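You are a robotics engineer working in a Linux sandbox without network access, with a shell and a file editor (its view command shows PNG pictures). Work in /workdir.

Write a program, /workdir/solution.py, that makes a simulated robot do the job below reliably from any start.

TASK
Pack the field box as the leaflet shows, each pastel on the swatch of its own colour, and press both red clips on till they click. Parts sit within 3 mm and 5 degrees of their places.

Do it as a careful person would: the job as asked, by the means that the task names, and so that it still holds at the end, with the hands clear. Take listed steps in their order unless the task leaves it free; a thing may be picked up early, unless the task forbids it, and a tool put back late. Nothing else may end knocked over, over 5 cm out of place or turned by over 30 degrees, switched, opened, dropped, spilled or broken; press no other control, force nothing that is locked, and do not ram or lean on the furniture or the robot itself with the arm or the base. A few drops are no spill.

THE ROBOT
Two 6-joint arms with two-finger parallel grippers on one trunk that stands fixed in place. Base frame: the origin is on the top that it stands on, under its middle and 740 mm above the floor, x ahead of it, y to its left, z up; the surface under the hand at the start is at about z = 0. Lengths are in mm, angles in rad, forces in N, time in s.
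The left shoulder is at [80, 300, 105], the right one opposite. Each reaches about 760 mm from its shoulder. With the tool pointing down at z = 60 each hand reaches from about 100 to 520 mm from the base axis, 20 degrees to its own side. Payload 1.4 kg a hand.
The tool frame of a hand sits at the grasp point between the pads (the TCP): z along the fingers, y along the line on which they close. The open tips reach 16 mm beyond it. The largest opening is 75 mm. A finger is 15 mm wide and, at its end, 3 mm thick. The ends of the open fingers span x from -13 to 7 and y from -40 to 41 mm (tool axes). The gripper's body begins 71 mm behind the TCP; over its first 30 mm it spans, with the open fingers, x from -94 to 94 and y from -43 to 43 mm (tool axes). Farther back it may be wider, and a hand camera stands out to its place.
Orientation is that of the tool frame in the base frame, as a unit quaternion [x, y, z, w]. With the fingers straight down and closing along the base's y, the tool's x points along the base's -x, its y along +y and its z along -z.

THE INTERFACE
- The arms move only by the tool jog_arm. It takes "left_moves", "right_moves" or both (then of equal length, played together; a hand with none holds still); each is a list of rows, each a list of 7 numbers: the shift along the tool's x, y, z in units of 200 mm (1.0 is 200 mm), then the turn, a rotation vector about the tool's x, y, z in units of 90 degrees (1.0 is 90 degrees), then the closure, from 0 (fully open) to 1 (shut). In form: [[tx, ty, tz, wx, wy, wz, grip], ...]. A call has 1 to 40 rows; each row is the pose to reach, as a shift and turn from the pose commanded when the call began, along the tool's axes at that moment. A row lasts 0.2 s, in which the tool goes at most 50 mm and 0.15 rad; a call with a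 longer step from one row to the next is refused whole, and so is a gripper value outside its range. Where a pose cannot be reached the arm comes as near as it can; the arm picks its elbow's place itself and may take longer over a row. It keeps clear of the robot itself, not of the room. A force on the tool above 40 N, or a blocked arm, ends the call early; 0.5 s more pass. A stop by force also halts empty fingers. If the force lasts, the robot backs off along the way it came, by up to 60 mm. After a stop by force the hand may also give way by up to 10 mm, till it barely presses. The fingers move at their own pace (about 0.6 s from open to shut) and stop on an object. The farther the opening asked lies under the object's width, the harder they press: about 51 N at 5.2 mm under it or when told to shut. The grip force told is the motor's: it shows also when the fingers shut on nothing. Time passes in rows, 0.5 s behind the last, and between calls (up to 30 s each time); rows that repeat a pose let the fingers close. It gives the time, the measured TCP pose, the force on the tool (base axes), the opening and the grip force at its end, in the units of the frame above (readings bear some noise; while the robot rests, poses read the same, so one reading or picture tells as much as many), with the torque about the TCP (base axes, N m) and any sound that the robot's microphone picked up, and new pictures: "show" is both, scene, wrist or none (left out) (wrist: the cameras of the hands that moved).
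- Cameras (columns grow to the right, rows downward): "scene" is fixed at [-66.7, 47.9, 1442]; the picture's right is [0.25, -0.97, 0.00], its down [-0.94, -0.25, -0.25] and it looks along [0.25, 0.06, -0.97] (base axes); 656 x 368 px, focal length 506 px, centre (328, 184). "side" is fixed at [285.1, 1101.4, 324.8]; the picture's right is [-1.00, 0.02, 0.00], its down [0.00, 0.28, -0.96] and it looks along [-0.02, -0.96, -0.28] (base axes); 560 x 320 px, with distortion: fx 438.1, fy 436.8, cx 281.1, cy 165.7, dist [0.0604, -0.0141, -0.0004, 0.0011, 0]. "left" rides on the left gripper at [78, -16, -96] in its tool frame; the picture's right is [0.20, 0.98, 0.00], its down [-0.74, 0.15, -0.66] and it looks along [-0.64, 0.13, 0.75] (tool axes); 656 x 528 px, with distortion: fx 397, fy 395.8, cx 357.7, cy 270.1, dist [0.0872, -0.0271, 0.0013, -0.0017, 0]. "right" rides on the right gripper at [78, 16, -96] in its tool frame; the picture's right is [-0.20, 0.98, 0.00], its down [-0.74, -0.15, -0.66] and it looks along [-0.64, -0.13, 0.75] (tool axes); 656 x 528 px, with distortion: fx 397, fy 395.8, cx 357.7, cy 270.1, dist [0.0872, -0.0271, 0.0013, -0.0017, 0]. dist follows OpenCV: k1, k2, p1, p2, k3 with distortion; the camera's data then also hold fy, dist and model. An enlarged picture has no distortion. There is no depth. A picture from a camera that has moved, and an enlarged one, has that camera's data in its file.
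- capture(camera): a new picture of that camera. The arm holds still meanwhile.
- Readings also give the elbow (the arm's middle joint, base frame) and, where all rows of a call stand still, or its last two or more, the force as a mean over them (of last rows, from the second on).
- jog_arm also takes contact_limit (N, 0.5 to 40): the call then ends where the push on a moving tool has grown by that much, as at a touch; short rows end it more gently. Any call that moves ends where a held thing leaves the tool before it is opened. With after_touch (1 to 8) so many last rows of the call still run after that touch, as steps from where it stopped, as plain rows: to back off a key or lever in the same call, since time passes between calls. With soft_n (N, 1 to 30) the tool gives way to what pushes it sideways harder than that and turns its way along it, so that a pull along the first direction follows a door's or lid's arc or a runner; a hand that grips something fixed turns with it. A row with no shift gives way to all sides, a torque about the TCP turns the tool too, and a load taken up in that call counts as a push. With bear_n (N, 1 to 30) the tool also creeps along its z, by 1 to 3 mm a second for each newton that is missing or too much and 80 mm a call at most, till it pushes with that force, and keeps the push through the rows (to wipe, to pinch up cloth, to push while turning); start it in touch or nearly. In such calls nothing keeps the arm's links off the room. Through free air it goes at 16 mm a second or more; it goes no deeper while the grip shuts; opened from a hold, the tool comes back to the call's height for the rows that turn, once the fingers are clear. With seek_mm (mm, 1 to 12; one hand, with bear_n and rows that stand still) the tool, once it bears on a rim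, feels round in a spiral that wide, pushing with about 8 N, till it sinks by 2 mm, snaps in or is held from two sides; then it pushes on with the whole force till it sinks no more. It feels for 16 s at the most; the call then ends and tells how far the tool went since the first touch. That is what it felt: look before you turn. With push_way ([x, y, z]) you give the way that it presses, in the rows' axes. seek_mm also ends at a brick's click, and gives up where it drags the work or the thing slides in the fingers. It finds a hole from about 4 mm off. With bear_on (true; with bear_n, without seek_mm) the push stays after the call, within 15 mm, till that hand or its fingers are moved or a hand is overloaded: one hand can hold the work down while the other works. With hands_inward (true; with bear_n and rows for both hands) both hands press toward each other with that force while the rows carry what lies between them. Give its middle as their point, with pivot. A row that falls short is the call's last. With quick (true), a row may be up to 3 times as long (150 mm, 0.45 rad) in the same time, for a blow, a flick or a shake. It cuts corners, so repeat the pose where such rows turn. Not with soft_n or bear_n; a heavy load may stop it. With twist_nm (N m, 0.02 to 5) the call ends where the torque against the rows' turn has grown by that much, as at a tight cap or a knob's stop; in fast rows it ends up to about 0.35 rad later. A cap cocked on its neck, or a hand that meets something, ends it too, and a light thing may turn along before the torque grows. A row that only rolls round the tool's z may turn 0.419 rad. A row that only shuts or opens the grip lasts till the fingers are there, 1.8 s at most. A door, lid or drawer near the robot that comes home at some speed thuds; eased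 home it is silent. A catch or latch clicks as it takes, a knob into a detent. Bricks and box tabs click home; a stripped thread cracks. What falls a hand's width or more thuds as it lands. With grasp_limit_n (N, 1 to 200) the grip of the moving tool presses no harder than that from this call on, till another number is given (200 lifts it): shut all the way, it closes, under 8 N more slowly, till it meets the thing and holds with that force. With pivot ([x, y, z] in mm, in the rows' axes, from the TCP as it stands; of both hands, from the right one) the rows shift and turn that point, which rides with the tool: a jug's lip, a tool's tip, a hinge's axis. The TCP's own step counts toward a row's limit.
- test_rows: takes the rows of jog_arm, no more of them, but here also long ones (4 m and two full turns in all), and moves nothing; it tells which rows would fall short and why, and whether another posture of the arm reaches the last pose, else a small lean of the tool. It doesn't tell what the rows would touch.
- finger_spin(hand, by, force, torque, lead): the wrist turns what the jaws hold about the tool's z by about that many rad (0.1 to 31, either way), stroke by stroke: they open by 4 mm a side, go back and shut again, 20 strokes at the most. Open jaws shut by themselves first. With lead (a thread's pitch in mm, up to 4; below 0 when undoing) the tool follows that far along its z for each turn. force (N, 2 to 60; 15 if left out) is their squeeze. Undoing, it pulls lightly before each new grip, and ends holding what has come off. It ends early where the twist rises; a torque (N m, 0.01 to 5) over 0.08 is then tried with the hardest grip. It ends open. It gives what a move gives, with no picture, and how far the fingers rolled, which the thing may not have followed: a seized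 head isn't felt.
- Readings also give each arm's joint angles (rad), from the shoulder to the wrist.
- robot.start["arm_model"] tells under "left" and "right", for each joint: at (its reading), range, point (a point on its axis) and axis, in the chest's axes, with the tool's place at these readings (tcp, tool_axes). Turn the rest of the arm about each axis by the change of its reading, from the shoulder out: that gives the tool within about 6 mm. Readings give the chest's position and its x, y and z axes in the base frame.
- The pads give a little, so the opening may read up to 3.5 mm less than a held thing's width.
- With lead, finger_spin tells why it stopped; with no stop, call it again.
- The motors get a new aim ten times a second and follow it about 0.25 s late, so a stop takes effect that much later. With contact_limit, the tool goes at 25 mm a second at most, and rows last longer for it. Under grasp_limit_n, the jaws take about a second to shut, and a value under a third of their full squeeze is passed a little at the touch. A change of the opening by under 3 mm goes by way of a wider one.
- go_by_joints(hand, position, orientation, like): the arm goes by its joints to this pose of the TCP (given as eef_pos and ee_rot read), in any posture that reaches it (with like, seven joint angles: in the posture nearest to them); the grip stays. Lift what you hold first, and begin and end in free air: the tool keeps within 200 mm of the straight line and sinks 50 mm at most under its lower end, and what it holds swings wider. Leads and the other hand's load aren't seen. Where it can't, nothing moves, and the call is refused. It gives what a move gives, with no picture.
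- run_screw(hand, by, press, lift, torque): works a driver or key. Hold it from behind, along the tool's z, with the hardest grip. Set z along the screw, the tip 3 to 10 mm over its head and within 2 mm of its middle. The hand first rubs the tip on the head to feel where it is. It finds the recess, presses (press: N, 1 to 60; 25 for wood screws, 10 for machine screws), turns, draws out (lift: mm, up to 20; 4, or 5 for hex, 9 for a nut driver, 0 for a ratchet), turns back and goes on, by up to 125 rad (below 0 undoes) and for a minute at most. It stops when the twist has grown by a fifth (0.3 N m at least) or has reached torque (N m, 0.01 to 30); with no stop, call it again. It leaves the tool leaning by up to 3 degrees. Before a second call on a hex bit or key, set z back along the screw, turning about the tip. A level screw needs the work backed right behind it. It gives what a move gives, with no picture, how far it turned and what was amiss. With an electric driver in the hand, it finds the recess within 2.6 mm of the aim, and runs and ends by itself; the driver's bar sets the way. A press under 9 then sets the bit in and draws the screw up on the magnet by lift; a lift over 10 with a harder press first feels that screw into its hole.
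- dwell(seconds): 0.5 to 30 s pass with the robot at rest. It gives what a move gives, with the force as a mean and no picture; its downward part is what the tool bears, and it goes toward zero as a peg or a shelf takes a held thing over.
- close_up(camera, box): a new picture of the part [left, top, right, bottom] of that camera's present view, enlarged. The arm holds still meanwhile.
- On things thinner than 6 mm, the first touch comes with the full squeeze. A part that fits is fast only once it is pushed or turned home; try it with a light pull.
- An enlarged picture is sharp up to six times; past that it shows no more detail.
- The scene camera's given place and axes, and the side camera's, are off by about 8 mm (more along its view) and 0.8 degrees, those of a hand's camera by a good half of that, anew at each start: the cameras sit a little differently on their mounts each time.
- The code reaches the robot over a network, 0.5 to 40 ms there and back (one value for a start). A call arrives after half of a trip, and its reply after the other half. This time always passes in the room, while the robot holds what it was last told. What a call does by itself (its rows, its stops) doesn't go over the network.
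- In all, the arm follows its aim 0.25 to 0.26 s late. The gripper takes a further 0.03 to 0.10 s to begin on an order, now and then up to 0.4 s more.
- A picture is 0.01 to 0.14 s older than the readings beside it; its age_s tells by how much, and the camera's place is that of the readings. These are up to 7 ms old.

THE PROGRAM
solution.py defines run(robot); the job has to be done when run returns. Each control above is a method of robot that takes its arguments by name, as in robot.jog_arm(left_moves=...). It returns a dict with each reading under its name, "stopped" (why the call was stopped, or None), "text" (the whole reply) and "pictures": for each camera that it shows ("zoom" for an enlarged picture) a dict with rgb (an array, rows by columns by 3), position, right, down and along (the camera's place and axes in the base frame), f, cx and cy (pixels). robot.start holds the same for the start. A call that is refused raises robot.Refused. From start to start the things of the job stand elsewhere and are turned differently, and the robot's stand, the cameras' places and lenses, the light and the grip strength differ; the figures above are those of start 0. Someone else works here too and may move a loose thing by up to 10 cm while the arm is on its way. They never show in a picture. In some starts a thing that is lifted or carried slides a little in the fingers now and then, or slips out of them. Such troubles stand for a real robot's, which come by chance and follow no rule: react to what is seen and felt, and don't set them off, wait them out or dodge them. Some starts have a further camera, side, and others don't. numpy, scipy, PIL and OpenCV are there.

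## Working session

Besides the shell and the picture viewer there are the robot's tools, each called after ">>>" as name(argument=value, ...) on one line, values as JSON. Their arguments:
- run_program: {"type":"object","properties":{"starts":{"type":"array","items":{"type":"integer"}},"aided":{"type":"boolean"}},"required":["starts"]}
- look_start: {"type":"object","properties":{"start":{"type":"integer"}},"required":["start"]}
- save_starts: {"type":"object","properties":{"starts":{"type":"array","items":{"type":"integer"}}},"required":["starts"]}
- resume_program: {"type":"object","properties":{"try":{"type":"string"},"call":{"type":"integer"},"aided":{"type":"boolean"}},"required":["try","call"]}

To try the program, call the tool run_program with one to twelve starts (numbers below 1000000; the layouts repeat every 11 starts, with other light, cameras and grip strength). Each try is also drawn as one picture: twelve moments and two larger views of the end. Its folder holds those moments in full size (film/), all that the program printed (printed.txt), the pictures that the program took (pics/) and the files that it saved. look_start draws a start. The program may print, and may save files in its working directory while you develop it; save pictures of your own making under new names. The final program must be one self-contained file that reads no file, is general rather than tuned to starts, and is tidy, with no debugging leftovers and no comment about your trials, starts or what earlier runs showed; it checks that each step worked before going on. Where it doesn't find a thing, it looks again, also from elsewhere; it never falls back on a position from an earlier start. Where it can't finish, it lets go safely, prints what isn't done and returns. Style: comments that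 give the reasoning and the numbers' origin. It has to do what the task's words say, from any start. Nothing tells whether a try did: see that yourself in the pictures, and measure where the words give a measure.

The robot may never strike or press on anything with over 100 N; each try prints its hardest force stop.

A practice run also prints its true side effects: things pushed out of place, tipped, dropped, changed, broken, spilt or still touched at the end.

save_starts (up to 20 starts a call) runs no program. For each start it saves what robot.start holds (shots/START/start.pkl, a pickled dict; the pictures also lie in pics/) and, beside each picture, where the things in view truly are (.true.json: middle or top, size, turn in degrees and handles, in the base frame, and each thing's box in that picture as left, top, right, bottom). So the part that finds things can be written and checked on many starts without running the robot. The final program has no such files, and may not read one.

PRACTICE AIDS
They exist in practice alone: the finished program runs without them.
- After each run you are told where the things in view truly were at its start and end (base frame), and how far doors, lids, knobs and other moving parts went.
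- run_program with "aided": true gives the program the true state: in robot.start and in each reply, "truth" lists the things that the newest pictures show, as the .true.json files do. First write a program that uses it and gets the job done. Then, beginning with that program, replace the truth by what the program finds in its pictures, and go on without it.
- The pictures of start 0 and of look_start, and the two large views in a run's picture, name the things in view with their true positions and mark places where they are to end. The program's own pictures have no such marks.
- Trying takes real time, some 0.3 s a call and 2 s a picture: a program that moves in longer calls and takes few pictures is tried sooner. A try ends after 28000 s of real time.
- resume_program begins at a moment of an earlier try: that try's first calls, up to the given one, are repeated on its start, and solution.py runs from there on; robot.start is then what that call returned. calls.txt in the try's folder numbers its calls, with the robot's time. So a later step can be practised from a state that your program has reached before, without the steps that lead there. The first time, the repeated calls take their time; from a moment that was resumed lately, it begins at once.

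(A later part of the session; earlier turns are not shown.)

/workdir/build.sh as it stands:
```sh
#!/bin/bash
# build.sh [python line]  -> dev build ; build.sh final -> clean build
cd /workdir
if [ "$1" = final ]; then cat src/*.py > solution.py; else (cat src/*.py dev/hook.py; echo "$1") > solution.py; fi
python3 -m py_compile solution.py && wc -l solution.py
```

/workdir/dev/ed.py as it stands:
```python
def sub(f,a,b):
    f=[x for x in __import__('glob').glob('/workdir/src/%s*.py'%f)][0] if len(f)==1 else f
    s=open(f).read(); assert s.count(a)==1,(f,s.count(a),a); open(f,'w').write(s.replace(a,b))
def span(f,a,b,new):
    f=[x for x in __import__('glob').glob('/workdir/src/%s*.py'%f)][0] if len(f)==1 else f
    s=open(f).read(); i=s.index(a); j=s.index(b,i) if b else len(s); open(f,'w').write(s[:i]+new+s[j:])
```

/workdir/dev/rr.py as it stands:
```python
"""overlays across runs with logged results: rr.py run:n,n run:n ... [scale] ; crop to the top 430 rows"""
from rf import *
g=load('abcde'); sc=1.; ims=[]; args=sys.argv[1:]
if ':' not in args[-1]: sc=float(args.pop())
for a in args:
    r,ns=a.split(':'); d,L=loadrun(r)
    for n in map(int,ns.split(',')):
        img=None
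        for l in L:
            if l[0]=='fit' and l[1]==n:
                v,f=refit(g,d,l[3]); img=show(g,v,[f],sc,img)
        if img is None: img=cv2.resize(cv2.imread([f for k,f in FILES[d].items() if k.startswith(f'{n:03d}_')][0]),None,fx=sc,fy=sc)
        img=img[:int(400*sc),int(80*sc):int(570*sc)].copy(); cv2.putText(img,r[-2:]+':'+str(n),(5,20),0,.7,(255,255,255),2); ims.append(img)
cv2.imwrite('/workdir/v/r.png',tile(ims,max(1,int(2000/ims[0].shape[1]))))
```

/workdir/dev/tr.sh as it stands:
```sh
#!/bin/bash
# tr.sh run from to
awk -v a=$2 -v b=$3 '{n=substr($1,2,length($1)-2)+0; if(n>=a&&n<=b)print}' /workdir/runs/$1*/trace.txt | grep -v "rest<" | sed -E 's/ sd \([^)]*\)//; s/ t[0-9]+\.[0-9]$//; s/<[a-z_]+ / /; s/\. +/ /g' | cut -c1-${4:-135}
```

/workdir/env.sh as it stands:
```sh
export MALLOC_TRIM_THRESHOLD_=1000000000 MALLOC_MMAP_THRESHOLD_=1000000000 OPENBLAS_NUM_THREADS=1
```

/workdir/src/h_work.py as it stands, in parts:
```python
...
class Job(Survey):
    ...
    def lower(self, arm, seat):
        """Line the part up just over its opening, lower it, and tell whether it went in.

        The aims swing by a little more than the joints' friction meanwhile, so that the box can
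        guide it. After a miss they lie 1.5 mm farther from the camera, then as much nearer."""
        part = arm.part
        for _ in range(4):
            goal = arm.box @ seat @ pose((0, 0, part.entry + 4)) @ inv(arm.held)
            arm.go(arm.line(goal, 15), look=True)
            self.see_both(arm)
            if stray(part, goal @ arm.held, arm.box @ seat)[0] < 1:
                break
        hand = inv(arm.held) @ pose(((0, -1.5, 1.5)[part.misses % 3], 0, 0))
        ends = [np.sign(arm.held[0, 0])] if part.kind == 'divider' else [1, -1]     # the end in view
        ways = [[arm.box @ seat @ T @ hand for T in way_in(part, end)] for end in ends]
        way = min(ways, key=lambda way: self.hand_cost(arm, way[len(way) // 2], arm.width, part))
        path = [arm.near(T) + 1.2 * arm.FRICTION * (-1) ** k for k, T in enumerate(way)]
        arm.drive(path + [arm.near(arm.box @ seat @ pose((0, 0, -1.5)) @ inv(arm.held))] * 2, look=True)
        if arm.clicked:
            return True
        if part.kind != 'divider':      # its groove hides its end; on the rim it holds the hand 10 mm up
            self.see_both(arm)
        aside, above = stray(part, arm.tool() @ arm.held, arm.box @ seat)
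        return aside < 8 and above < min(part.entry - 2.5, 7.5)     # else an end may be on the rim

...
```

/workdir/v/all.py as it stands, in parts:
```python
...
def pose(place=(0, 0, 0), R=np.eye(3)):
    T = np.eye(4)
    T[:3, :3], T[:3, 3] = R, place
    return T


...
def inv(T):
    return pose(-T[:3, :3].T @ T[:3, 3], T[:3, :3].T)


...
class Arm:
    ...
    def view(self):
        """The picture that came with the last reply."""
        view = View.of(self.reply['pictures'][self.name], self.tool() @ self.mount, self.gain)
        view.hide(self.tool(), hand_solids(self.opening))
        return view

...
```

```bash
cd /workdir; . ./env.sh; dev/tr.sh 026_start36 270 282 140 | grep -v see_box; cd dev; python3 rr.py 026_start36:275,276,241,242 026_start35:421,422,425,426
```

```text
[271] l grip 15 at [179 -86 30.] w16.2 f15
[273] l insert n22 at [240 117 94.] err (-0.5 0.6 -0.5 | 0.1 0.1 0.1) F [-1 0 -1.] w16.2 t801
[273]   fit fit_within sup 0.64 n36 d (-1.6 0.3 2.7 | -0.1 0.4 -0.2)
[273]   fit fit_within sup 0.78 n38 d (-3.6 -0.0 5.0 | 0.1 2.1 0.3)
[274] l lower n11 at [242 113 52.] err (-0.2 -0.2 -0.8 | -0.3 -0.1 -0.1) F [-1 1 -1.] w16.2 t805
[274]   fit fit_within sup 0.67 n36 d (-1.4 0.2 2.8 | 0.1 0.0 -0.2)
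[274]   fit fit_within sup 0.83 n38 d (-3.6 -0.0 5.2 | 0.2 1.8 0.2)
[275] l lower n9 at [241 110 51.] err (-1.2 0.4 -0.3 | 0.0 0.2 0.1) F [ 1 0 -0.] w16.2 t807
[275]   fit fit_within sup 0.67 n38 d (-0.4 -0.1 0.5 | -0.0 0.3 0.1)
[275]   fit fit_within sup 0.70 n38 d (-0.7 -0.2 0.8 | 0.0 0.6 0.2)
[276] l lower n20 at [243 109 46.] err (0.7 -0.7 8.0 | -0.4 -0.4 -0.0) F [-0 0 3.] w16.2 t812
[276]   fit fit_within sup 0.88 n38 d (-0.5 0.0 0.4 | 0.1 0.5 0.2)
[276] MISSED black pastel 0.9 6.4
[277] l lower n9 at [243 109 51.] err (1.2 -0.9 0.6 | 0.1 -0.2 -0.0) F [ 1 -1 0.] w16.2 t815
[277]   fit fit_within sup 0.88 n38 d (-0.4 -0.1 0.4 | 0.0 0.2 0.2)
[278] l lower n20 at [243 110 45.] err (0.1 -0.1 7.3 | -0.3 -0.5 0.2) F [ 0 -0 4.] w16.2 t820
[278]   fit fit_within sup 0.89 n38 d (-0.5 -0.0 0.5 | 0.1 0.4 0.2)
[278] MISSED black pastel 0.8 6.6
[279] l lower n9 at [242 111 51.] err (0.1 0.8 0.4 | 0.1 0.2 0.0) F [-1 -0 -1.] w16.2 t823
[279]   fit fit_within sup 0.71 n38 d (-0.4 -0.1 0.4 | 0.0 0.3 0.2)
[279]   fit fit_within sup 0.71 n38 d (-0.7 -0.1 0.7 | 0.0 0.5 0.2)
[280] l lower n9 at [243 110 49.] err (-0.3 -0.8 -0.9 | 0.0 -0.2 0.0) F [ 0 -0 0.] w16.2 t825
[280]   fit fit_within sup 0.91 n38 d (-0.4 -0.1 0.4 | -0.1 0.3 0.2)
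[281] l lower n9 at [242 110 50.] err (0.5 0.7 -0.5 | -0.0 -0.0 0.0) F [-0 -0 0.] w16.2 t828
[281]   fit fit_within sup 0.86 n38 d (-0.3 0.1 0.3 | 0.2 0.2 0.1)
[282] l lower n20 at [242 110 45.] err (-0.8 1.0 7.5 | -0.3 -0.7 -0.0) F [-1 1 6.] w16.2 t833
[282]   fit fit_within sup 0.90 n38 d (-0.5 0.0 0.4 | 0.1 0.4 0.2)
[282] MISSED black pastel 1.1 6.6
```

View /workdir/v/r.png

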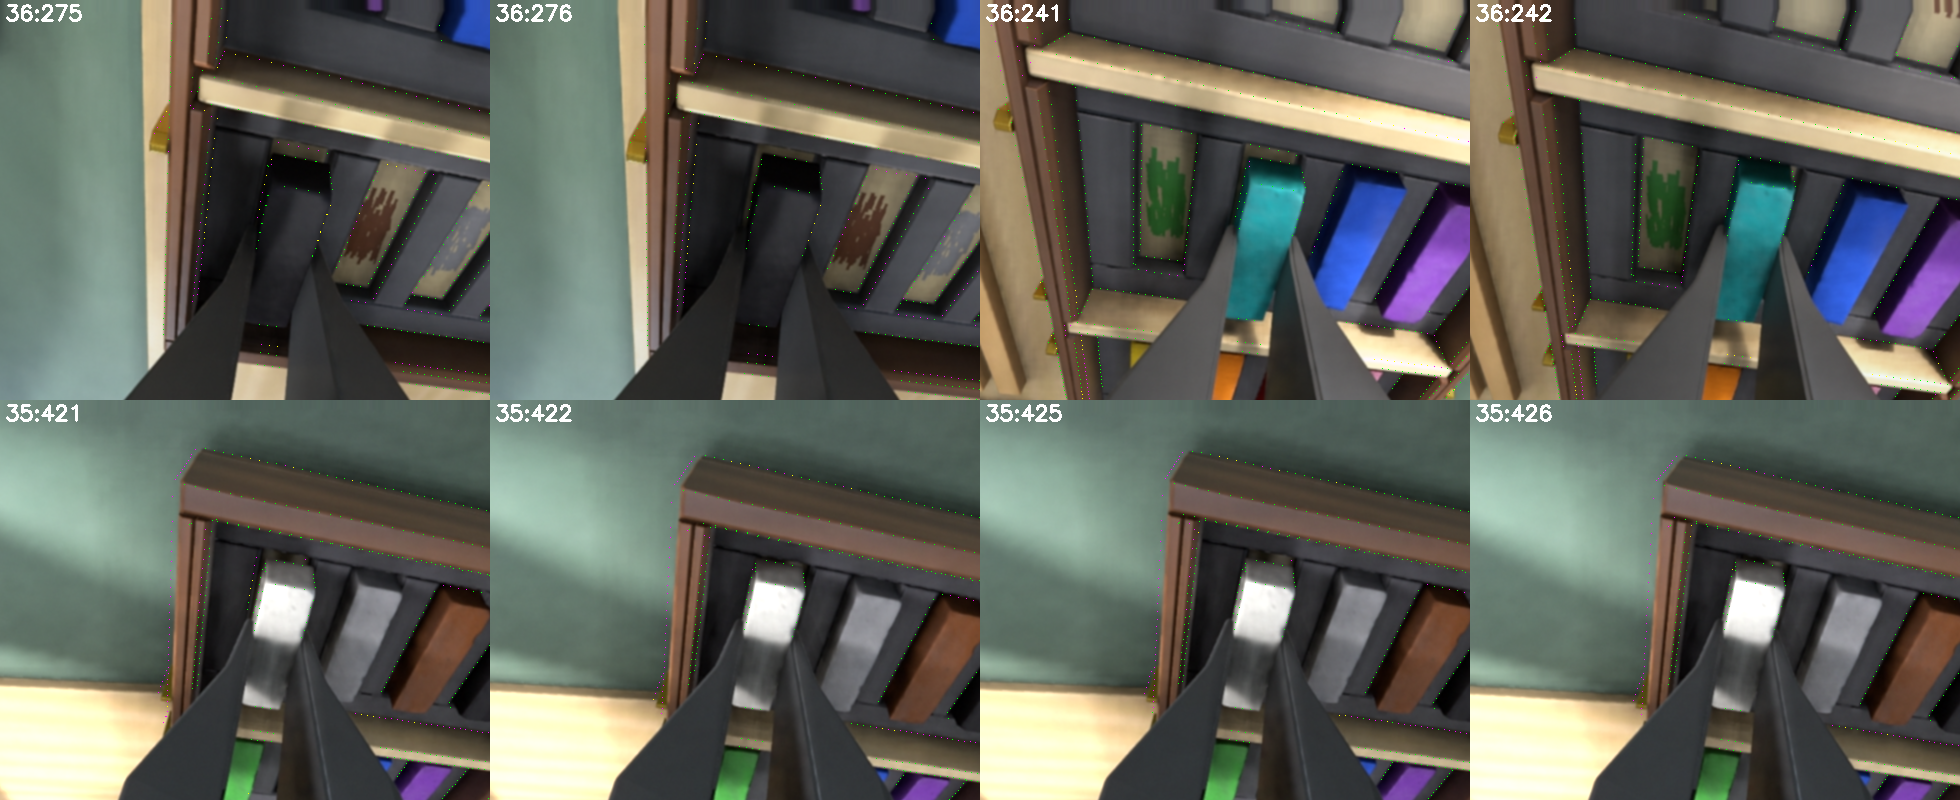

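```bash
cd /workdir; . ./env.sh; PYTHONPATH=dev python3 - <<'E'
from ed import *
sub('h','''        guide it. After a miss they lie 1.5 mm farther from the camera, then as much nearer."""''','''        guide it. After a miss they shift by a little more than the play, to one side and then to
        the other: for a pastel across, for the others, whose sides have chamfers, along the view."""''')
sub('h','''        hand = inv(arm.held) @ pose(((0, -1.5, 1.5)[part.misses % 3], 0, 0))
''','''        shift = (0, -1.3, 1.3)[part.misses % 3]
        hand = inv(arm.held) @ pose((0, shift, 0) if part.kind == 'pastel' else (shift, 0, 0))
''')
E
./build.sh ""
```

```text
1996 solution.py
```

>>> run_program(starts=[45,46,47,48,49,50,51,52,53,54,55,56])

```text
start 45: the program ran to its end; ended at 1065 s after 378 calls; force stops 0; side effects: none; picture: runs/030_start45/film.png
truly, at the start (base frame, mm): field box middle [297.0, 200.0, 28.0], turned -90.0 degrees; chunky pastel middle [116.0, 53.0, 9.0], turned 161.0 degrees; chunky pastel middle [655.0, -69.0, 9.0], turned -120.0 degrees; chunky pastel middle [313.0, -8.0, 17.0], turned -93.0 degrees; chunky pastel middle [494.0, 24.0, 17.0], turned 133.0 degrees; chunky pastel middle [475.0, 120.0, 17.0], turned 69.0 degrees; chunky pastel middle [369.0, 22.0, 17.0], turned -6.0 degrees; chunky pastel middle [168.0, -40.0, 9.0], turned -97.0 degrees; chunky pastel middle [177.0, 167.0, 9.0], turned 105.0 degrees; chunky pastel middle [266.0, -1.0, 17.0], turned 64.0 degrees; chunky pastel middle [239.0, -77.0, 17.0], turned -81.0 degrees; chunky pastel middle [576.0, -61.0, 9.0], turned -17.0 degrees; chunky pastel middle [194.0, -145.0, 16.0], turned -146.0 degrees; foam-lined cover middle [177.0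, 455.0, 20.0], turned -131.0 degrees; foam-lined cover middle [355.0, 450.0, 22.0], turned 0.0 degrees; foam-lined cover middle [463.0, 450.0, 22.0], turned 0.0 degrees
truly, at the end (base frame, mm): field box middle [297.0, 200.0, 28.0], turned -90.0 degrees; chunky pastel middle [347.0, 291.0, 29.0], turned 90.0 degrees; chunky pastel middle [248.0, 292.0, 29.0], turned -91.0 degrees; chunky pastel middle [347.0, 199.0, 29.0], turned 89.0 degrees; chunky pastel middle [313.0, 199.0, 29.0], turned -91.0 degrees; chunky pastel middle [281.0, 200.0, 29.0], turned -90.0 degrees; chunky pastel middle [248.0, 200.0, 29.0], turned 89.0 degrees; chunky pastel middle [312.0, 107.0, 29.0], turned -90.0 degrees; chunky pastel middle [246.0, 109.0, 29.0], turned 90.0 degrees; foam-lined cover middle [297.0, 107.0, 51.0], turned 89.0 degrees; foam-lined cover middle [296.0, 292.0, 51.0], turned 90.0 degrees; foam-lined cover middle [296.0, 199.0, 51.0], turned -91.0 degrees; divider middle [297.0, 154.0, 32.0], turned -90.0 degrees; divider middle [296.0, 246.0, 32.0], turned 90.0 degrees; spring clip middle [297.0, 154.0, 49.0], turned -90.0 degrees; spring clip middle [297.0, 246.0, 49.0], turned -90.0 degrees
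All is packed, and both clips have clicked.
calls 378 real 1715 cpu 150

start 46: the program ran to its end; ended at 1390 s after 477 calls; force stops 0; side effects: none; picture: runs/030_start46/film.png
truly, at the start (base frame, mm): field box middle [239.0, 104.0, 33.0], turned 176.0 degrees; chunky pastel middle [400.0, 111.0, 17.0], turned -94.0 degrees; chunky pastel middle [457.0, -8.0, 17.0], turned -90.0 degrees; chunky pastel middle [553.0, -50.0, 9.0], turned -180.0 degrees; chunky pastel middle [179.0, -132.0, 9.0], turned 79.0 degrees; chunky pastel middle [491.0, 199.0, 17.0], turned -57.0 degrees; chunky pastel middle [330.0, -9.0, 17.0], turned 80.0 degrees; chunky pastel middle [500.0, 36.0, 17.0], turned 105.0 degrees; chunky pastel middle [488.0, -176.0, 17.0], turned 143.0 degrees; chunky pastel middle [256.0, -13.0, 17.0], turned 48.0 degrees; chunky pastel middle [377.0, -72.0, 17.0], turned -169.0 degrees; chunky pastel middle [288.0, -95.0, 17.0], turned -67.0 degrees; chunky pastel middle [473.0, -102.0, 17.0], turned -150.0 degrees; foam-lined cover middle [332.0, 281.0, 22.0], turned 90.0 degrees; foam-lined cover middle [355.0, 450.0, 22.0], turned 0.0 degrees; foam-lined cover middle [463.0, 450.0, 22.0], turned 0.0 degrees
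truly, at the end (base frame, mm): field box middle [236.0, 97.0, 27.0], turned 172.0 degrees; chunky pastel middle [319.0, 34.0, 28.0], turned 171.0 degrees; chunky pastel middle [325.0, 68.0, 28.0], turned 171.0 degrees; chunky pastel middle [335.0, 132.0, 28.0], turned 172.0 degrees; chunky pastel middle [229.0, 48.0, 27.0], turned -8.0 degrees; chunky pastel middle [234.0, 80.0, 27.0], turned 172.0 degrees; chunky pastel middle [238.0, 113.0, 27.0], turned -9.0 degrees; chunky pastel middle [242.0, 146.0, 27.0], turned -8.0 degrees; chunky pastel middle [138.0, 60.0, 26.0], turned -9.0 degrees; chunky pastel middle [143.0, 92.0, 26.0], turned 172.0 degrees; chunky pastel middle [148.0, 126.0, 26.0], turned 172.0 degrees; chunky pastel middle [152.0, 158.0, 26.0], turned 173.0 degrees; foam-lined cover middle [326.0, 83.0, 51.0], turned -8.0 degrees; foam-lined cover middle [144.0, 109.0, 48.0], turned -8.0 degrees; foam-lined cover middle [236.0, 95.0, 50.0], turned -8.0 degrees; divider middle [190.0, 102.0, 29.0], turned 172.0 degrees
Setback: the box is not where it was
All is packed, and both clips have clicked.
calls 477 real 2172 cpu 200

start 47: the program ran to its end; ended at 1256 s after 439 calls; force stops 0; side effects: none; picture: runs/030_start47/film.png
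truly, at the start (base frame, mm): field box middle [297.0, 200.0, 28.0], turned -90.0 degrees; chunky pastel middle [350.0, -90.0, 17.0], turned 35.0 degrees; chunky pastel middle [177.0, 10.0, 8.0], turned 88.0 degrees; chunky pastel middle [93.0, 147.0, 9.0], turned -78.0 degrees; chunky pastel middle [435.0, -156.0, 17.0], turned -3.0 degrees; chunky pastel middle [348.0, 19.0, 17.0], turned 150.0 degrees; chunky pastel middle [442.0, -100.0, 17.0], turned -100.0 degrees; chunky pastel middle [481.0, 84.0, 17.0], turned -148.0 degrees; chunky pastel middle [319.0, -142.0, 17.0], turned 1.0 degrees; chunky pastel middle [510.0, -28.0, 17.0], turned -96.0 degrees; chunky pastel middle [148.0, 163.0, 9.0], turned 77.0 degrees; chunky pastel middle [451.0, -8.0, 17.0], turned 94.0 degrees; chunky pastel middle [183.0, -86.0, 14.0], turned -154.0 degrees; foam-lined cover middle [176.0, 476.0, 20.0], turned 13.0 degrees; foam-lined cover middle [355.0, 450.0, 22.0], turned 0.0 degrees; foam-lined cover middle [463.0, 450.0, 22.0], turned 0.0 degrees
truly, at the end (base frame, mm): field box middle [297.0, 200.0, 28.0], turned -90.0 degrees; chunky pastel middle [314.0, 292.0, 28.0], turned 89.0 degrees; chunky pastel middle [282.0, 293.0, 29.0], turned -90.0 degrees; chunky pastel middle [281.0, 200.0, 29.0], turned 90.0 degrees; chunky pastel middle [248.0, 199.0, 29.0], turned 91.0 degrees; chunky pastel middle [347.0, 107.0, 29.0], turned -90.0 degrees; chunky pastel middle [282.0, 108.0, 29.0], turned 90.0 degrees; chunky pastel middle [248.0, 107.0, 29.0], turned -90.0 degrees; foam-lined cover middle [297.0, 292.0, 51.0], turned 89.0 degrees; foam-lined cover middle [297.0, 107.0, 51.0], turned -90.0 degrees; foam-lined cover middle [298.0, 199.0, 51.0], turned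 90.0 degrees; divider middle [297.0, 246.0, 32.0], turned -90.0 degrees; divider middle [297.0, 154.0, 32.0], turned 90.0 degrees; spring clip middle [297.0, 154.0, 49.0], turned -90.0 degrees; spring clip middle [297.0, 246.0, 49.0], turned -90.0 degrees; purple duster middle [353.0, -568.0, 19.0]
Setback: the black pastel does not sit right
All is packed, and both clips have clicked.
calls 439 real 2021 cpu 174

start 48: the program ran to its end; ended at 1332 s after 472 calls; force stops 0; side effects: none; picture: runs/030_start48/film.png
truly, at the start (base frame, mm): field box middle [297.0, 200.0, 28.0], turned -90.0 degrees; chunky pastel middle [240.0, -107.0, 17.0], turned -164.0 degrees; chunky pastel middle [409.0, 252.0, 17.0], turned -92.0 degrees; chunky pastel middle [114.0, 131.0, 9.0], turned -18.0 degrees; chunky pastel middle [150.0, -80.0, 9.0], turned -65.0 degrees; chunky pastel middle [332.0, -85.0, 17.0], turned -157.0 degrees; chunky pastel middle [603.0, -93.0, 9.0], turned 68.0 degrees; chunky pastel middle [457.0, -1.0, 17.0], turned -25.0 degrees; chunky pastel middle [69.0, -139.0, 9.0], turned -128.0 degrees; chunky pastel middle [248.0, 24.0, 17.0], turned -159.0 degrees; chunky pastel middle [87.0, 51.0, 9.0], turned 150.0 degrees; chunky pastel middle [491.0, 257.0, 17.0], turned 154.0 degrees; chunky pastel middle [450.0, -220.0, 13.0], turned -135.0 degrees; foam-lined cover middle [247.0, 450.0, 22.0], turned 0.0 degrees; foam-lined cover middle [355.0, 450.0, 22.0], turned 0.0 degrees; foam-lined cover middle [463.0, 450.0, 22.0], turned 0.0 degrees
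truly, at the end (base frame, mm): field box middle [297.0, 200.0, 28.0], turned -90.0 degrees; chunky pastel middle [347.0, 291.0, 29.0], turned -90.0 degrees; chunky pastel middle [281.0, 291.0, 29.0], turned -91.0 degrees; chunky pastel middle [248.0, 291.0, 29.0], turned -92.0 degrees; chunky pastel middle [313.0, 199.0, 29.0], turned 89.0 degrees; chunky pastel middle [281.0, 201.0, 29.0], turned -90.0 degrees; chunky pastel middle [247.0, 200.0, 29.0], turned -90.0 degrees; chunky pastel middle [347.0, 108.0, 29.0], turned -91.0 degrees; chunky pastel middle [313.0, 107.0, 29.0], turned 90.0 degrees; chunky pastel middle [280.0, 107.0, 29.0], turned 90.0 degrees; chunky pastel middle [249.0, 108.0, 29.0], turned -90.0 degrees; foam-lined cover middle [296.0, 292.0, 51.0], turned 90.0 degrees; foam-lined cover middle [297.0, 108.0, 51.0], turned -90.0 degrees; foam-lined cover middle [297.0, 201.0, 51.0], turned 90.0 degrees; divider middle [297.0, 154.0, 32.0], turned -90.0 degrees; divider middle [297.0, 246.0, 32.0], turned 90.0 degrees
Setback: the pink pastel is not where it was
Setback: the right arm was stopped: stopped in row 7 (right hand): the held thing left the tool; the commanded pose is now the measured one
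All is packed, and both clips have clicked.
calls 472 real 2144 cpu 202

start 49: the program ran to its end; ended at 1317 s after 470 calls; force stops 0; side effects: none; picture: runs/030_start49/film.png
truly, at the start (base frame, mm): field box middle [297.0, 200.0, 28.0], turned -90.0 degrees; chunky pastel middle [43.0, 119.0, 9.0], turned 89.0 degrees; chunky pastel middle [457.0, -8.0, 17.0], turned -90.0 degrees; chunky pastel middle [342.0, -90.0, 17.0], turned -48.0 degrees; chunky pastel middle [90.0, -114.0, 9.0], turned 127.0 degrees; chunky pastel middle [605.0, -55.0, 9.0], turned 9.0 degrees; chunky pastel middle [280.0, -31.0, 17.0], turned -51.0 degrees; chunky pastel middle [201.0, -13.0, 17.0], turned -24.0 degrees; chunky pastel middle [445.0, -178.0, 17.0], turned 52.0 degrees; chunky pastel middle [529.0, -101.0, 13.0], turned 176.0 degrees; chunky pastel middle [488.0, 72.0, 17.0], turned 76.0 degrees; chunky pastel middle [468.0, 148.0, 17.0], turned 96.0 degrees; chunky pastel middle [110.0, 154.0, 9.0], turned 129.0 degrees; foam-lined cover middle [162.0, 469.0, 20.0], turned -61.0 degrees; foam-lined cover middle [355.0, 450.0, 22.0], turned 0.0 degrees; foam-lined cover middle [463.0, 450.0, 22.0], turned 0.0 degrees
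truly, at the end (base frame, mm): field box middle [297.0, 200.0, 28.0], turned -90.0 degrees; chunky pastel middle [347.0, 291.0, 29.0], turned -90.0 degrees; chunky pastel middle [314.0, 291.0, 29.0], turned -90.0 degrees; chunky pastel middle [280.0, 291.0, 29.0], turned -90.0 degrees; chunky pastel middle [247.0, 292.0, 29.0], turned 89.0 degrees; chunky pastel middle [347.0, 199.0, 29.0], turned -90.0 degrees; chunky pastel middle [313.0, 199.0, 29.0], turned 90.0 degrees; chunky pastel middle [280.0, 199.0, 29.0], turned -91.0 degrees; chunky pastel middle [246.0, 199.0, 29.0], turned 90.0 degrees; chunky pastel middle [346.0, 107.0, 29.0], turned -91.0 degrees; chunky pastel middle [313.0, 107.0, 29.0], turned -90.0 degrees; chunky pastel middle [280.0, 107.0, 29.0], turned 90.0 degrees; chunky pastel middle [248.0, 109.0, 29.0], turned 90.0 degrees; foam-lined cover middle [296.0, 199.0, 51.0], turned 90.0 degrees; foam-lined cover middle [296.0, 291.0, 51.0], turned 90.0 degrees; foam-lined cover middle [297.0, 108.0, 51.0], turned -90.0 degrees
Setback: the left arm was stopped: out of reach
Setback: the left arm was stopped: out of reach
Setback: the left arm was stopped: out of reach
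All is packed, and both clips have clicked.
calls 470 real 2069 cpu 220

start 50: the program ran to its end; ended at 1288 s after 466 calls; force stops 0; side effects: none; picture: runs/030_start50/film.png
truly, at the start (base frame, mm): field box middle [297.0, 200.0, 28.0], turned -90.0 degrees; chunky pastel middle [383.0, 10.0, 17.0], turned -139.0 degrees; chunky pastel middle [494.0, -4.0, 17.0], turned -84.0 degrees; chunky pastel middle [620.0, -113.0, 9.0], turned -81.0 degrees; chunky pastel middle [452.0, -198.0, 17.0], turned -108.0 degrees; chunky pastel middle [281.0, -14.0, 17.0], turned -109.0 degrees; chunky pastel middle [375.0, -100.0, 17.0], turned 78.0 degrees; chunky pastel middle [281.0, -114.0, 17.0], turned 54.0 degrees; chunky pastel middle [157.0, 106.0, 9.0], turned -122.0 degrees; chunky pastel middle [478.0, 77.0, 17.0], turned -133.0 degrees; chunky pastel middle [126.0, 2.0, 9.0], turned 27.0 degrees; chunky pastel middle [110.0, -128.0, 9.0], turned -143.0 degrees; chunky pastel middle [221.0, -9.0, 17.0], turned 26.0 degrees; foam-lined cover middle [190.0, 473.0, 21.0], turned -78.0 degrees; foam-lined cover middle [355.0, 450.0, 22.0], turned 0.0 degrees; foam-lined cover middle [463.0, 450.0, 22.0], turned 0.0 degrees
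truly, at the end (base frame, mm): field box middle [297.0, 200.0, 28.0], turned -90.0 degrees; chunky pastel middle [313.0, 292.0, 29.0], turned -89.0 degrees; chunky pastel middle [280.0, 291.0, 29.0], turned -90.0 degrees; chunky pastel middle [247.0, 293.0, 29.0], turned -91.0 degrees; chunky pastel middle [346.0, 199.0, 29.0], turned -91.0 degrees; chunky pastel middle [314.0, 199.0, 29.0], turned 89.0 degrees; chunky pastel middle [281.0, 200.0, 29.0], turned 89.0 degrees; chunky pastel middle [247.0, 200.0, 29.0], turned 90.0 degrees; chunky pastel middle [347.0, 107.0, 29.0], turned -90.0 degrees; chunky pastel middle [314.0, 107.0, 29.0], turned -90.0 degrees; chunky pastel middle [247.0, 108.0, 29.0], turned 90.0 degrees; foam-lined cover middle [297.0, 200.0, 51.0], turned 90.0 degrees; foam-lined cover middle [297.0, 292.0, 51.0], turned 90.0 degrees; foam-lined cover middle [298.0, 108.0, 51.0], turned -90.0 degrees; divider middle [297.0, 246.0, 32.0], turned 90.0 degrees; divider middle [297.0, 154.0, 32.0], turned 90.0 degrees
Setback: the left arm was stopped: stopped in row 8 (left hand): the held thing left the tool; the commanded pose is now the measured one
Setback: the left arm was stopped: stopped in row 8 (left hand): the held thing left the tool; the commanded pose is now the measured one
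All is packed, and both clips have clicked.
calls 466 real 2033 cpu 178

start 51: the program ran to its end; ended at 1083 s after 388 calls; force stops 0; side effects: none; picture: runs/030_start51/film.png
truly, at the start (base frame, mm): field box middle [297.0, 200.0, 28.0], turned -90.0 degrees; chunky pastel middle [291.0, -2.0, 17.0], turned -23.0 degrees; chunky pastel middle [477.0, 9.0, 17.0], turned -90.0 degrees; chunky pastel middle [495.0, 98.0, 17.0], turned 145.0 degrees; chunky pastel middle [110.0, 73.0, 9.0], turned -106.0 degrees; chunky pastel middle [572.0, -89.0, 9.0], turned 114.0 degrees; chunky pastel middle [401.0, -53.0, 17.0], turned 67.0 degrees; chunky pastel middle [318.0, -74.0, 17.0], turned -35.0 degrees; chunky pastel middle [484.0, 159.0, 17.0], turned -156.0 degrees; chunky pastel middle [244.0, -135.0, 17.0], turned -46.0 degrees; chunky pastel middle [95.0, -6.0, 9.0], turned -22.0 degrees; chunky pastel middle [488.0, -161.0, 17.0], turned -92.0 degrees; chunky pastel middle [118.0, 168.0, 9.0], turned -63.0 degrees; foam-lined cover middle [168.0, 454.0, 19.0], turned 14.0 degrees; foam-lined cover middle [355.0, 450.0, 22.0], turned 0.0 degrees; foam-lined cover middle [463.0, 450.0, 22.0], turned 0.0 degrees
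truly, at the end (base frame, mm): field box middle [297.0, 200.0, 28.0], turned -90.0 degrees; chunky pastel middle [346.0, 292.0, 29.0], turned 90.0 degrees; chunky pastel middle [314.0, 291.0, 29.0], turned -91.0 degrees; chunky pastel middle [280.0, 291.0, 29.0], turned 90.0 degrees; chunky pastel middle [247.0, 291.0, 29.0], turned -89.0 degrees; chunky pastel middle [347.0, 200.0, 29.0], turned 89.0 degrees; chunky pastel middle [313.0, 199.0, 29.0], turned 90.0 degrees; chunky pastel middle [279.0, 199.0, 29.0], turned -90.0 degrees; chunky pastel middle [248.0, 200.0, 29.0], turned 90.0 degrees; chunky pastel middle [345.0, 107.0, 29.0], turned -90.0 degrees; chunky pastel middle [312.0, 107.0, 29.0], turned 90.0 degrees; chunky pastel middle [281.0, 108.0, 29.0], turned 90.0 degrees; chunky pastel middle [248.0, 108.0, 29.0], turned -90.0 degrees; foam-lined cover middle [298.0, 108.0, 51.0], turned -90.0 degrees; foam-lined cover middle [296.0, 200.0, 51.0], turned 90.0 degrees; foam-lined cover middle [296.0, 291.0, 51.0], turned 90.0 degrees
All is packed, and both clips have clicked.
calls 388 real 1756 cpu 152

start 52: the program ran to its end; ended at 841 s after 539 calls; force stops 0; side effects: fb purple is still touched; picture: runs/030_start52/film.png
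truly, at the start (base frame, mm): field box middle [297.0, 200.0, 28.0], turned -90.0 degrees; chunky pastel middle [413.0, -194.0, 17.0], turned 87.0 degrees; chunky pastel middle [595.0, -106.0, 9.0], turned -109.0 degrees; chunky pastel middle [219.0, -25.0, 17.0], turned -166.0 degrees; chunky pastel middle [471.0, -92.0, 17.0], turned 148.0 degrees; chunky pastel middle [166.0, -121.0, 9.0], turned 15.0 degrees; chunky pastel middle [366.0, -3.0, 17.0], turned -58.0 degrees; chunky pastel middle [459.0, -6.0, 17.0], turned -7.0 degrees; chunky pastel middle [35.0, -149.0, 9.0], turned 170.0 degrees; chunky pastel middle [464.0, -148.0, 17.0], turned -22.0 degrees; chunky pastel middle [302.0, -93.0, 17.0], turned -5.0 degrees; chunky pastel middle [140.0, 216.0, 9.0], turned -38.0 degrees; chunky pastel middle [74.0, 75.0, 9.0], turned 168.0 degrees; foam-lined cover middle [228.0, 585.0, 22.0], turned 159.0 degrees; foam-lined cover middle [355.0, 450.0, 22.0], turned 0.0 degrees; foam-lined cover middle [463.0, 450.0, 22.0], turned 0.0 degrees
truly, at the end (base frame, mm): field box middle [297.0, 200.0, 28.0], turned -90.0 degrees; chunky pastel middle [347.0, 292.0, 29.0], turned 89.0 degrees; chunky pastel middle [313.0, 291.0, 29.0], turned -91.0 degrees; chunky pastel middle [280.0, 291.0, 29.0], turned -90.0 degrees; chunky pastel middle [248.0, 292.0, 29.0], turned 89.0 degrees; chunky pastel middle [166.0, -121.0, 9.0], turned 15.0 degrees; chunky pastel middle [366.0, -3.0, 17.0], turned -58.0 degrees; chunky pastel middle [459.0, -6.0, 17.0], turned -7.0 degrees; chunky pastel middle [57.0, -144.0, 74.0], turned 159.0 degrees; chunky pastel middle [464.0, -148.0, 17.0], turned -22.0 degrees; chunky pastel middle [302.0, -93.0, 17.0], turned -5.0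 degrees; chunky pastel middle [140.0, 216.0, 9.0], turned -38.0 degrees; chunky pastel middle [74.0, 75.0, 9.0], turned 168.0 degrees; foam-lined cover middle [228.0, 585.0, 22.0], turned 159.0 degrees; foam-lined cover middle [355.0, 450.0, 22.0], turned 0.0 degrees; foam-lined cover middle [463.0, 450.0, 22.0], turned 0.0 degrees
each
Setback: the right arm was stopped: out of reach
Setback: the right arm was stopped: out of reach
Setback: the right arm was stopped: out of reach
Setback: the right arm was stopped: out of reach
Setback: the right arm was stopped: out of reach
Setback: the right arm was stopped: out of reach
Setback: the right arm was stopped: out of reach
Setback: the right arm was stopped: out of reach
Setback: the right arm was stopped: out of reach
Setback: the right arm was stopped: out of reach
Setback: the right arm was stopped: out of reach
Setback: the right arm was stopped: out of reach
Setback: the right arm was stopped: out of reach
Setback: the right arm was stopped: out of reach
Setback: the right arm was stopped: out of reach
Setback: the right arm was stopped: out of reach
Setback: the right arm was stopped: out of reach
Setback: the right arm was stopped: out of reach
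Setback: the right arm was stopped: out of reach
Setback: the right arm was stopped: out of reach
Setback: the right arm was stopped: out of reach
Setback: the right arm was stopped: out of reach
Setback: the right arm was stopped: out of reach
Setback: the right arm was stopped: out of reach
Setback: the right arm was stopped: out of reach
Setback: the right arm was stopped: out of reach
Setback: the right arm was stopped: out of reach
Setback: the right arm was stopped: out of reach
Setback: the right arm was stopped: out of reach
Setback: the right arm was stopped: out of reach
Setback: the right arm was stopped: out of reach
Setback: the right arm was stopped: out of reach
Setback: the right arm was stopped: out of reach
Setback: the right arm was stopped: out of reach
Setback: the right arm was stopped: out of reach
Setback: the right arm was stopped: out of reach
Setback: the right arm was stopped: out of reach
Setback: the right arm was stopped: out of reach
Setback: the right arm was stopped: out of reach
Setback: the right arm was stopped: out of reach
Setback: the right arm was stopped: out of reach
Setback: the right arm was stopped: out of reach
Setback: the right arm was stopped: out of reach
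Setback: the right arm was stopped: out of reach
Setback: the right arm was stopped: out of reach
Setback: the right arm was stopped: out of reach
Setback: the right arm was stopped: out of reach
Not packed: purple pastel, blue pastel, teal pastel, green pastel, black pastel, brown pastel, grey pastel, white pastel, cover 1, cover 2, cover 3, clip 1, clip 2
calls 539 real 1386 cpu 113

start 53: the program ran to its end; ended at 1165 s after 419 calls; force stops 0; side effects: none; picture: runs/030_start53/film.png
truly, at the start (base frame, mm): field box middle [297.0, 200.0, 28.0], turned -90.0 degrees; chunky pastel middle [393.0, -10.0, 17.0], turned 156.0 degrees; chunky pastel middle [485.0, 157.0, 17.0], turned -164.0 degrees; chunky pastel middle [145.0, 190.0, 9.0], turned -58.0 degrees; chunky pastel middle [126.0, -85.0, 9.0], turned 172.0 degrees; chunky pastel middle [521.0, -156.0, 14.0], turned 166.0 degrees; chunky pastel middle [450.0, -38.0, 17.0], turned 92.0 degrees; chunky pastel middle [307.0, -35.0, 17.0], turned 9.0 degrees; chunky pastel middle [563.0, -89.0, 9.0], turned -37.0 degrees; chunky pastel middle [105.0, 73.0, 9.0], turned 75.0 degrees; chunky pastel middle [450.0, -198.0, 17.0], turned -113.0 degrees; chunky pastel middle [479.0, 59.0, 17.0], turned -58.0 degrees; chunky pastel middle [166.0, -28.0, 9.0], turned 144.0 degrees; foam-lined cover middle [189.0, 494.0, 21.0], turned -56.0 degrees; foam-lined cover middle [355.0, 450.0, 22.0], turned 0.0 degrees; foam-lined cover middle [463.0, 450.0, 22.0], turned 0.0 degrees
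truly, at the end (base frame, mm): field box middle [297.0, 200.0, 28.0], turned -90.0 degrees; chunky pastel middle [347.0, 292.0, 29.0], turned -90.0 degrees; chunky pastel middle [314.0, 291.0, 29.0], turned -90.0 degrees; chunky pastel middle [281.0, 292.0, 29.0], turned -91.0 degrees; chunky pastel middle [248.0, 292.0, 29.0], turned 89.0 degrees; chunky pastel middle [314.0, 199.0, 29.0], turned 89.0 degrees; chunky pastel middle [281.0, 201.0, 29.0], turned -90.0 degrees; chunky pastel middle [248.0, 199.0, 29.0], turned -90.0 degrees; chunky pastel middle [346.0, 107.0, 29.0], turned 90.0 degrees; chunky pastel middle [282.0, 107.0, 29.0], turned -90.0 degrees; chunky pastel middle [247.0, 107.0, 29.0], turned 89.0 degrees; foam-lined cover middle [296.0, 108.0, 51.0], turned -90.0 degrees; foam-lined cover middle [297.0, 293.0, 51.0], turned 90.0 degrees; foam-lined cover middle [297.0, 201.0, 51.0], turned 90.0 degrees; divider middle [298.0, 246.0, 32.0], turned 90.0 degrees; divider middle [297.0, 154.0, 32.0], turned 90.0 degrees
All is packed, and both clips have clicked.
calls 419 real 1853 cpu 156

start 54: the program ran to its end; ended at 1124 s after 417 calls; force stops 0; side effects: none; picture: runs/030_start54/film.png
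truly, at the start (base frame, mm): field box middle [297.0, 200.0, 28.0], turned -90.0 degrees; chunky pastel middle [494.0, 220.0, 17.0], turned -172.0 degrees; chunky pastel middle [454.0, -55.0, 17.0], turned -43.0 degrees; chunky pastel middle [485.0, 151.0, 17.0], turned -133.0 degrees; chunky pastel middle [477.0, 57.0, 17.0], turned -131.0 degrees; chunky pastel middle [227.0, -7.0, 17.0], turned 85.0 degrees; chunky pastel middle [381.0, -88.0, 17.0], turned 41.0 degrees; chunky pastel middle [467.0, -168.0, 17.0], turned -170.0 degrees; chunky pastel middle [108.0, 2.0, 9.0], turned 85.0 degrees; chunky pastel middle [136.0, 102.0, 9.0], turned 64.0 degrees; chunky pastel middle [346.0, -29.0, 17.0], turned 13.0 degrees; chunky pastel middle [138.0, -64.0, 9.0], turned 23.0 degrees; chunky pastel middle [177.0, -126.0, 13.0], turned -139.0 degrees; foam-lined cover middle [172.0, 488.0, 20.0], turned 90.0 degrees; foam-lined cover middle [355.0, 450.0, 22.0], turned 0.0 degrees; foam-lined cover middle [463.0, 450.0, 22.0], turned 0.0 degrees
truly, at the end (base frame, mm): field box middle [297.0, 200.0, 28.0], turned -90.0 degrees; chunky pastel middle [347.0, 291.0, 29.0], turned 90.0 degrees; chunky pastel middle [313.0, 291.0, 29.0], turned -92.0 degrees; chunky pastel middle [281.0, 291.0, 29.0], turned -90.0 degrees; chunky pastel middle [247.0, 292.0, 29.0], turned -91.0 degrees; chunky pastel middle [313.0, 199.0, 29.0], turned 89.0 degrees; chunky pastel middle [279.0, 200.0, 29.0], turned -90.0 degrees; chunky pastel middle [246.0, 200.0, 29.0], turned 89.0 degrees; chunky pastel middle [313.0, 108.0, 29.0], turned -91.0 degrees; chunky pastel middle [279.0, 107.0, 29.0], turned 90.0 degrees; chunky pastel middle [248.0, 109.0, 29.0], turned 89.0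 degrees; foam-lined cover middle [297.0, 199.0, 51.0], turned 89.0 degrees; foam-lined cover middle [296.0, 292.0, 51.0], turned 90.0 degrees; foam-lined cover middle [297.0, 108.0, 51.0], turned -90.0 degrees; divider middle [297.0, 246.0, 32.0], turned -90.0 degrees; divider middle [296.0, 154.0, 32.0], turned 90.0 degrees
All is packed, and both clips have clicked.
calls 417 real 1854 cpu 161

start 55: the program ran to its end; ended at 1221 s after 438 calls; force stops 0; side effects: none; picture: runs/030_start55/film.png
truly, at the start (base frame, mm): field box middle [297.0, 200.0, 28.0], turned -90.0 degrees; chunky pastel middle [101.0, 142.0, 9.0], turned -115.0 degrees; chunky pastel middle [529.0, -118.0, 13.0], turned -141.0 degrees; chunky pastel middle [68.0, -122.0, 9.0], turned -10.0 degrees; chunky pastel middle [438.0, -190.0, 17.0], turned 169.0 degrees; chunky pastel middle [343.0, 14.0, 17.0], turned 66.0 degrees; chunky pastel middle [348.0, -70.0, 17.0], turned 179.0 degrees; chunky pastel middle [462.0, -120.0, 17.0], turned -45.0 degrees; chunky pastel middle [260.0, -95.0, 17.0], turned 122.0 degrees; chunky pastel middle [454.0, -13.0, 17.0], turned -41.0 degrees; chunky pastel middle [133.0, 61.0, 9.0], turned 129.0 degrees; chunky pastel middle [491.0, 101.0, 17.0], turned -64.0 degrees; chunky pastel middle [153.0, -61.0, 9.0], turned -86.0 degrees; foam-lined cover middle [183.0, 495.0, 21.0], turned -44.0 degrees; foam-lined cover middle [355.0, 450.0, 22.0], turned 0.0 degrees; foam-lined cover middle [463.0, 450.0, 22.0], turned 0.0 degrees
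truly, at the end (base frame, mm): field box middle [297.0, 200.0, 28.0], turned -90.0 degrees; chunky pastel middle [313.0, 292.0, 29.0], turned -91.0 degrees; chunky pastel middle [281.0, 291.0, 29.0], turned -91.0 degrees; chunky pastel middle [248.0, 292.0, 29.0], turned 89.0 degrees; chunky pastel middle [347.0, 199.0, 29.0], turned 89.0 degrees; chunky pastel middle [313.0, 199.0, 29.0], turned 90.0 degrees; chunky pastel middle [280.0, 199.0, 29.0], turned -91.0 degrees; chunky pastel middle [247.0, 199.0, 29.0], turned 89.0 degrees; chunky pastel middle [346.0, 107.0, 29.0], turned -91.0 degrees; chunky pastel middle [313.0, 107.0, 29.0], turned 89.0 degrees; chunky pastel middle [280.0, 107.0, 29.0], turned -90.0 degrees; chunky pastel middle [247.0, 107.0, 29.0], turned -90.0 degrees; foam-lined cover middle [296.0, 291.0, 51.0], turned 90.0 degrees; foam-lined cover middle [297.0, 199.0, 51.0], turned 90.0 degrees; foam-lined cover middle [297.0, 108.0, 51.0], turned -90.0 degrees; divider middle [297.0, 246.0, 32.0], turned 90.0 degrees
Setback: the blue pastel is not where it was
All is packed, and both clips have clicked.
calls 438 real 1949 cpu 178

start 56: the program ran to its end; ended at 1470 s after 537 calls; force stops 0; side effects: none; picture: runs/030_start56/film.png
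truly, at the start (base frame, mm): field box middle [297.0, 200.0, 28.0], turned -90.0 degrees; chunky pastel middle [116.0, 53.0, 9.0], turned 161.0 degrees; chunky pastel middle [655.0, -69.0, 9.0], turned -120.0 degrees; chunky pastel middle [313.0, -8.0, 17.0], turned -93.0 degrees; chunky pastel middle [494.0, 24.0, 17.0], turned 133.0 degrees; chunky pastel middle [475.0, 120.0, 17.0], turned 69.0 degrees; chunky pastel middle [369.0, 22.0, 17.0], turned -6.0 degrees; chunky pastel middle [168.0, -40.0, 9.0], turned -97.0 degrees; chunky pastel middle [177.0, 167.0, 9.0], turned 105.0 degrees; chunky pastel middle [266.0, -1.0, 17.0], turned 64.0 degrees; chunky pastel middle [239.0, -77.0, 17.0], turned -81.0 degrees; chunky pastel middle [576.0, -61.0, 9.0], turned -17.0 degrees; chunky pastel middle [194.0, -145.0, 16.0], turned -146.0 degrees; foam-lined cover middle [177.0, 455.0, 20.0], turned -131.0 degrees; foam-lined cover middle [355.0, 450.0, 22.0], turned 0.0 degrees; foam-lined cover middle [463.0, 450.0, 22.0], turned 0.0 degrees
truly, at the end (base frame, mm): field box middle [297.0, 200.0, 28.0], turned -90.0 degrees; chunky pastel middle [347.0, 291.0, 29.0], turned 90.0 degrees; chunky pastel middle [314.0, 291.0, 29.0], turned -91.0 degrees; chunky pastel middle [280.0, 291.0, 29.0], turned -90.0 degrees; chunky pastel middle [248.0, 291.0, 29.0], turned 90.0 degrees; chunky pastel middle [346.0, 199.0, 29.0], turned 89.0 degrees; chunky pastel middle [314.0, 199.0, 29.0], turned -91.0 degrees; chunky pastel middle [280.0, 199.0, 29.0], turned -91.0 degrees; chunky pastel middle [247.0, 199.0, 29.0], turned 90.0 degrees; chunky pastel middle [346.0, 107.0, 29.0], turned 89.0 degrees; chunky pastel middle [313.0, 108.0, 29.0], turned -92.0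 degrees; chunky pastel middle [280.0, 107.0, 29.0], turned 88.0 degrees; chunky pastel middle [248.0, 109.0, 29.0], turned 90.0 degrees; foam-lined cover middle [296.0, 107.0, 51.0], turned 90.0 degrees; foam-lined cover middle [296.0, 291.0, 51.0], turned 90.0 degrees; foam-lined cover middle [296.0, 200.0, 51.0], turned 90.0 degrees
Setback: the left arm was stopped: out of reach
Setback: the left arm was stopped: out of reach
Setback: the left arm was stopped: out of reach
Setback: no grip on the purple pastel serves to pack it
Setback: the cover 1 does not sit right
All is packed, and both clips have clicked.
calls 537 real 2336 cpu 268
```

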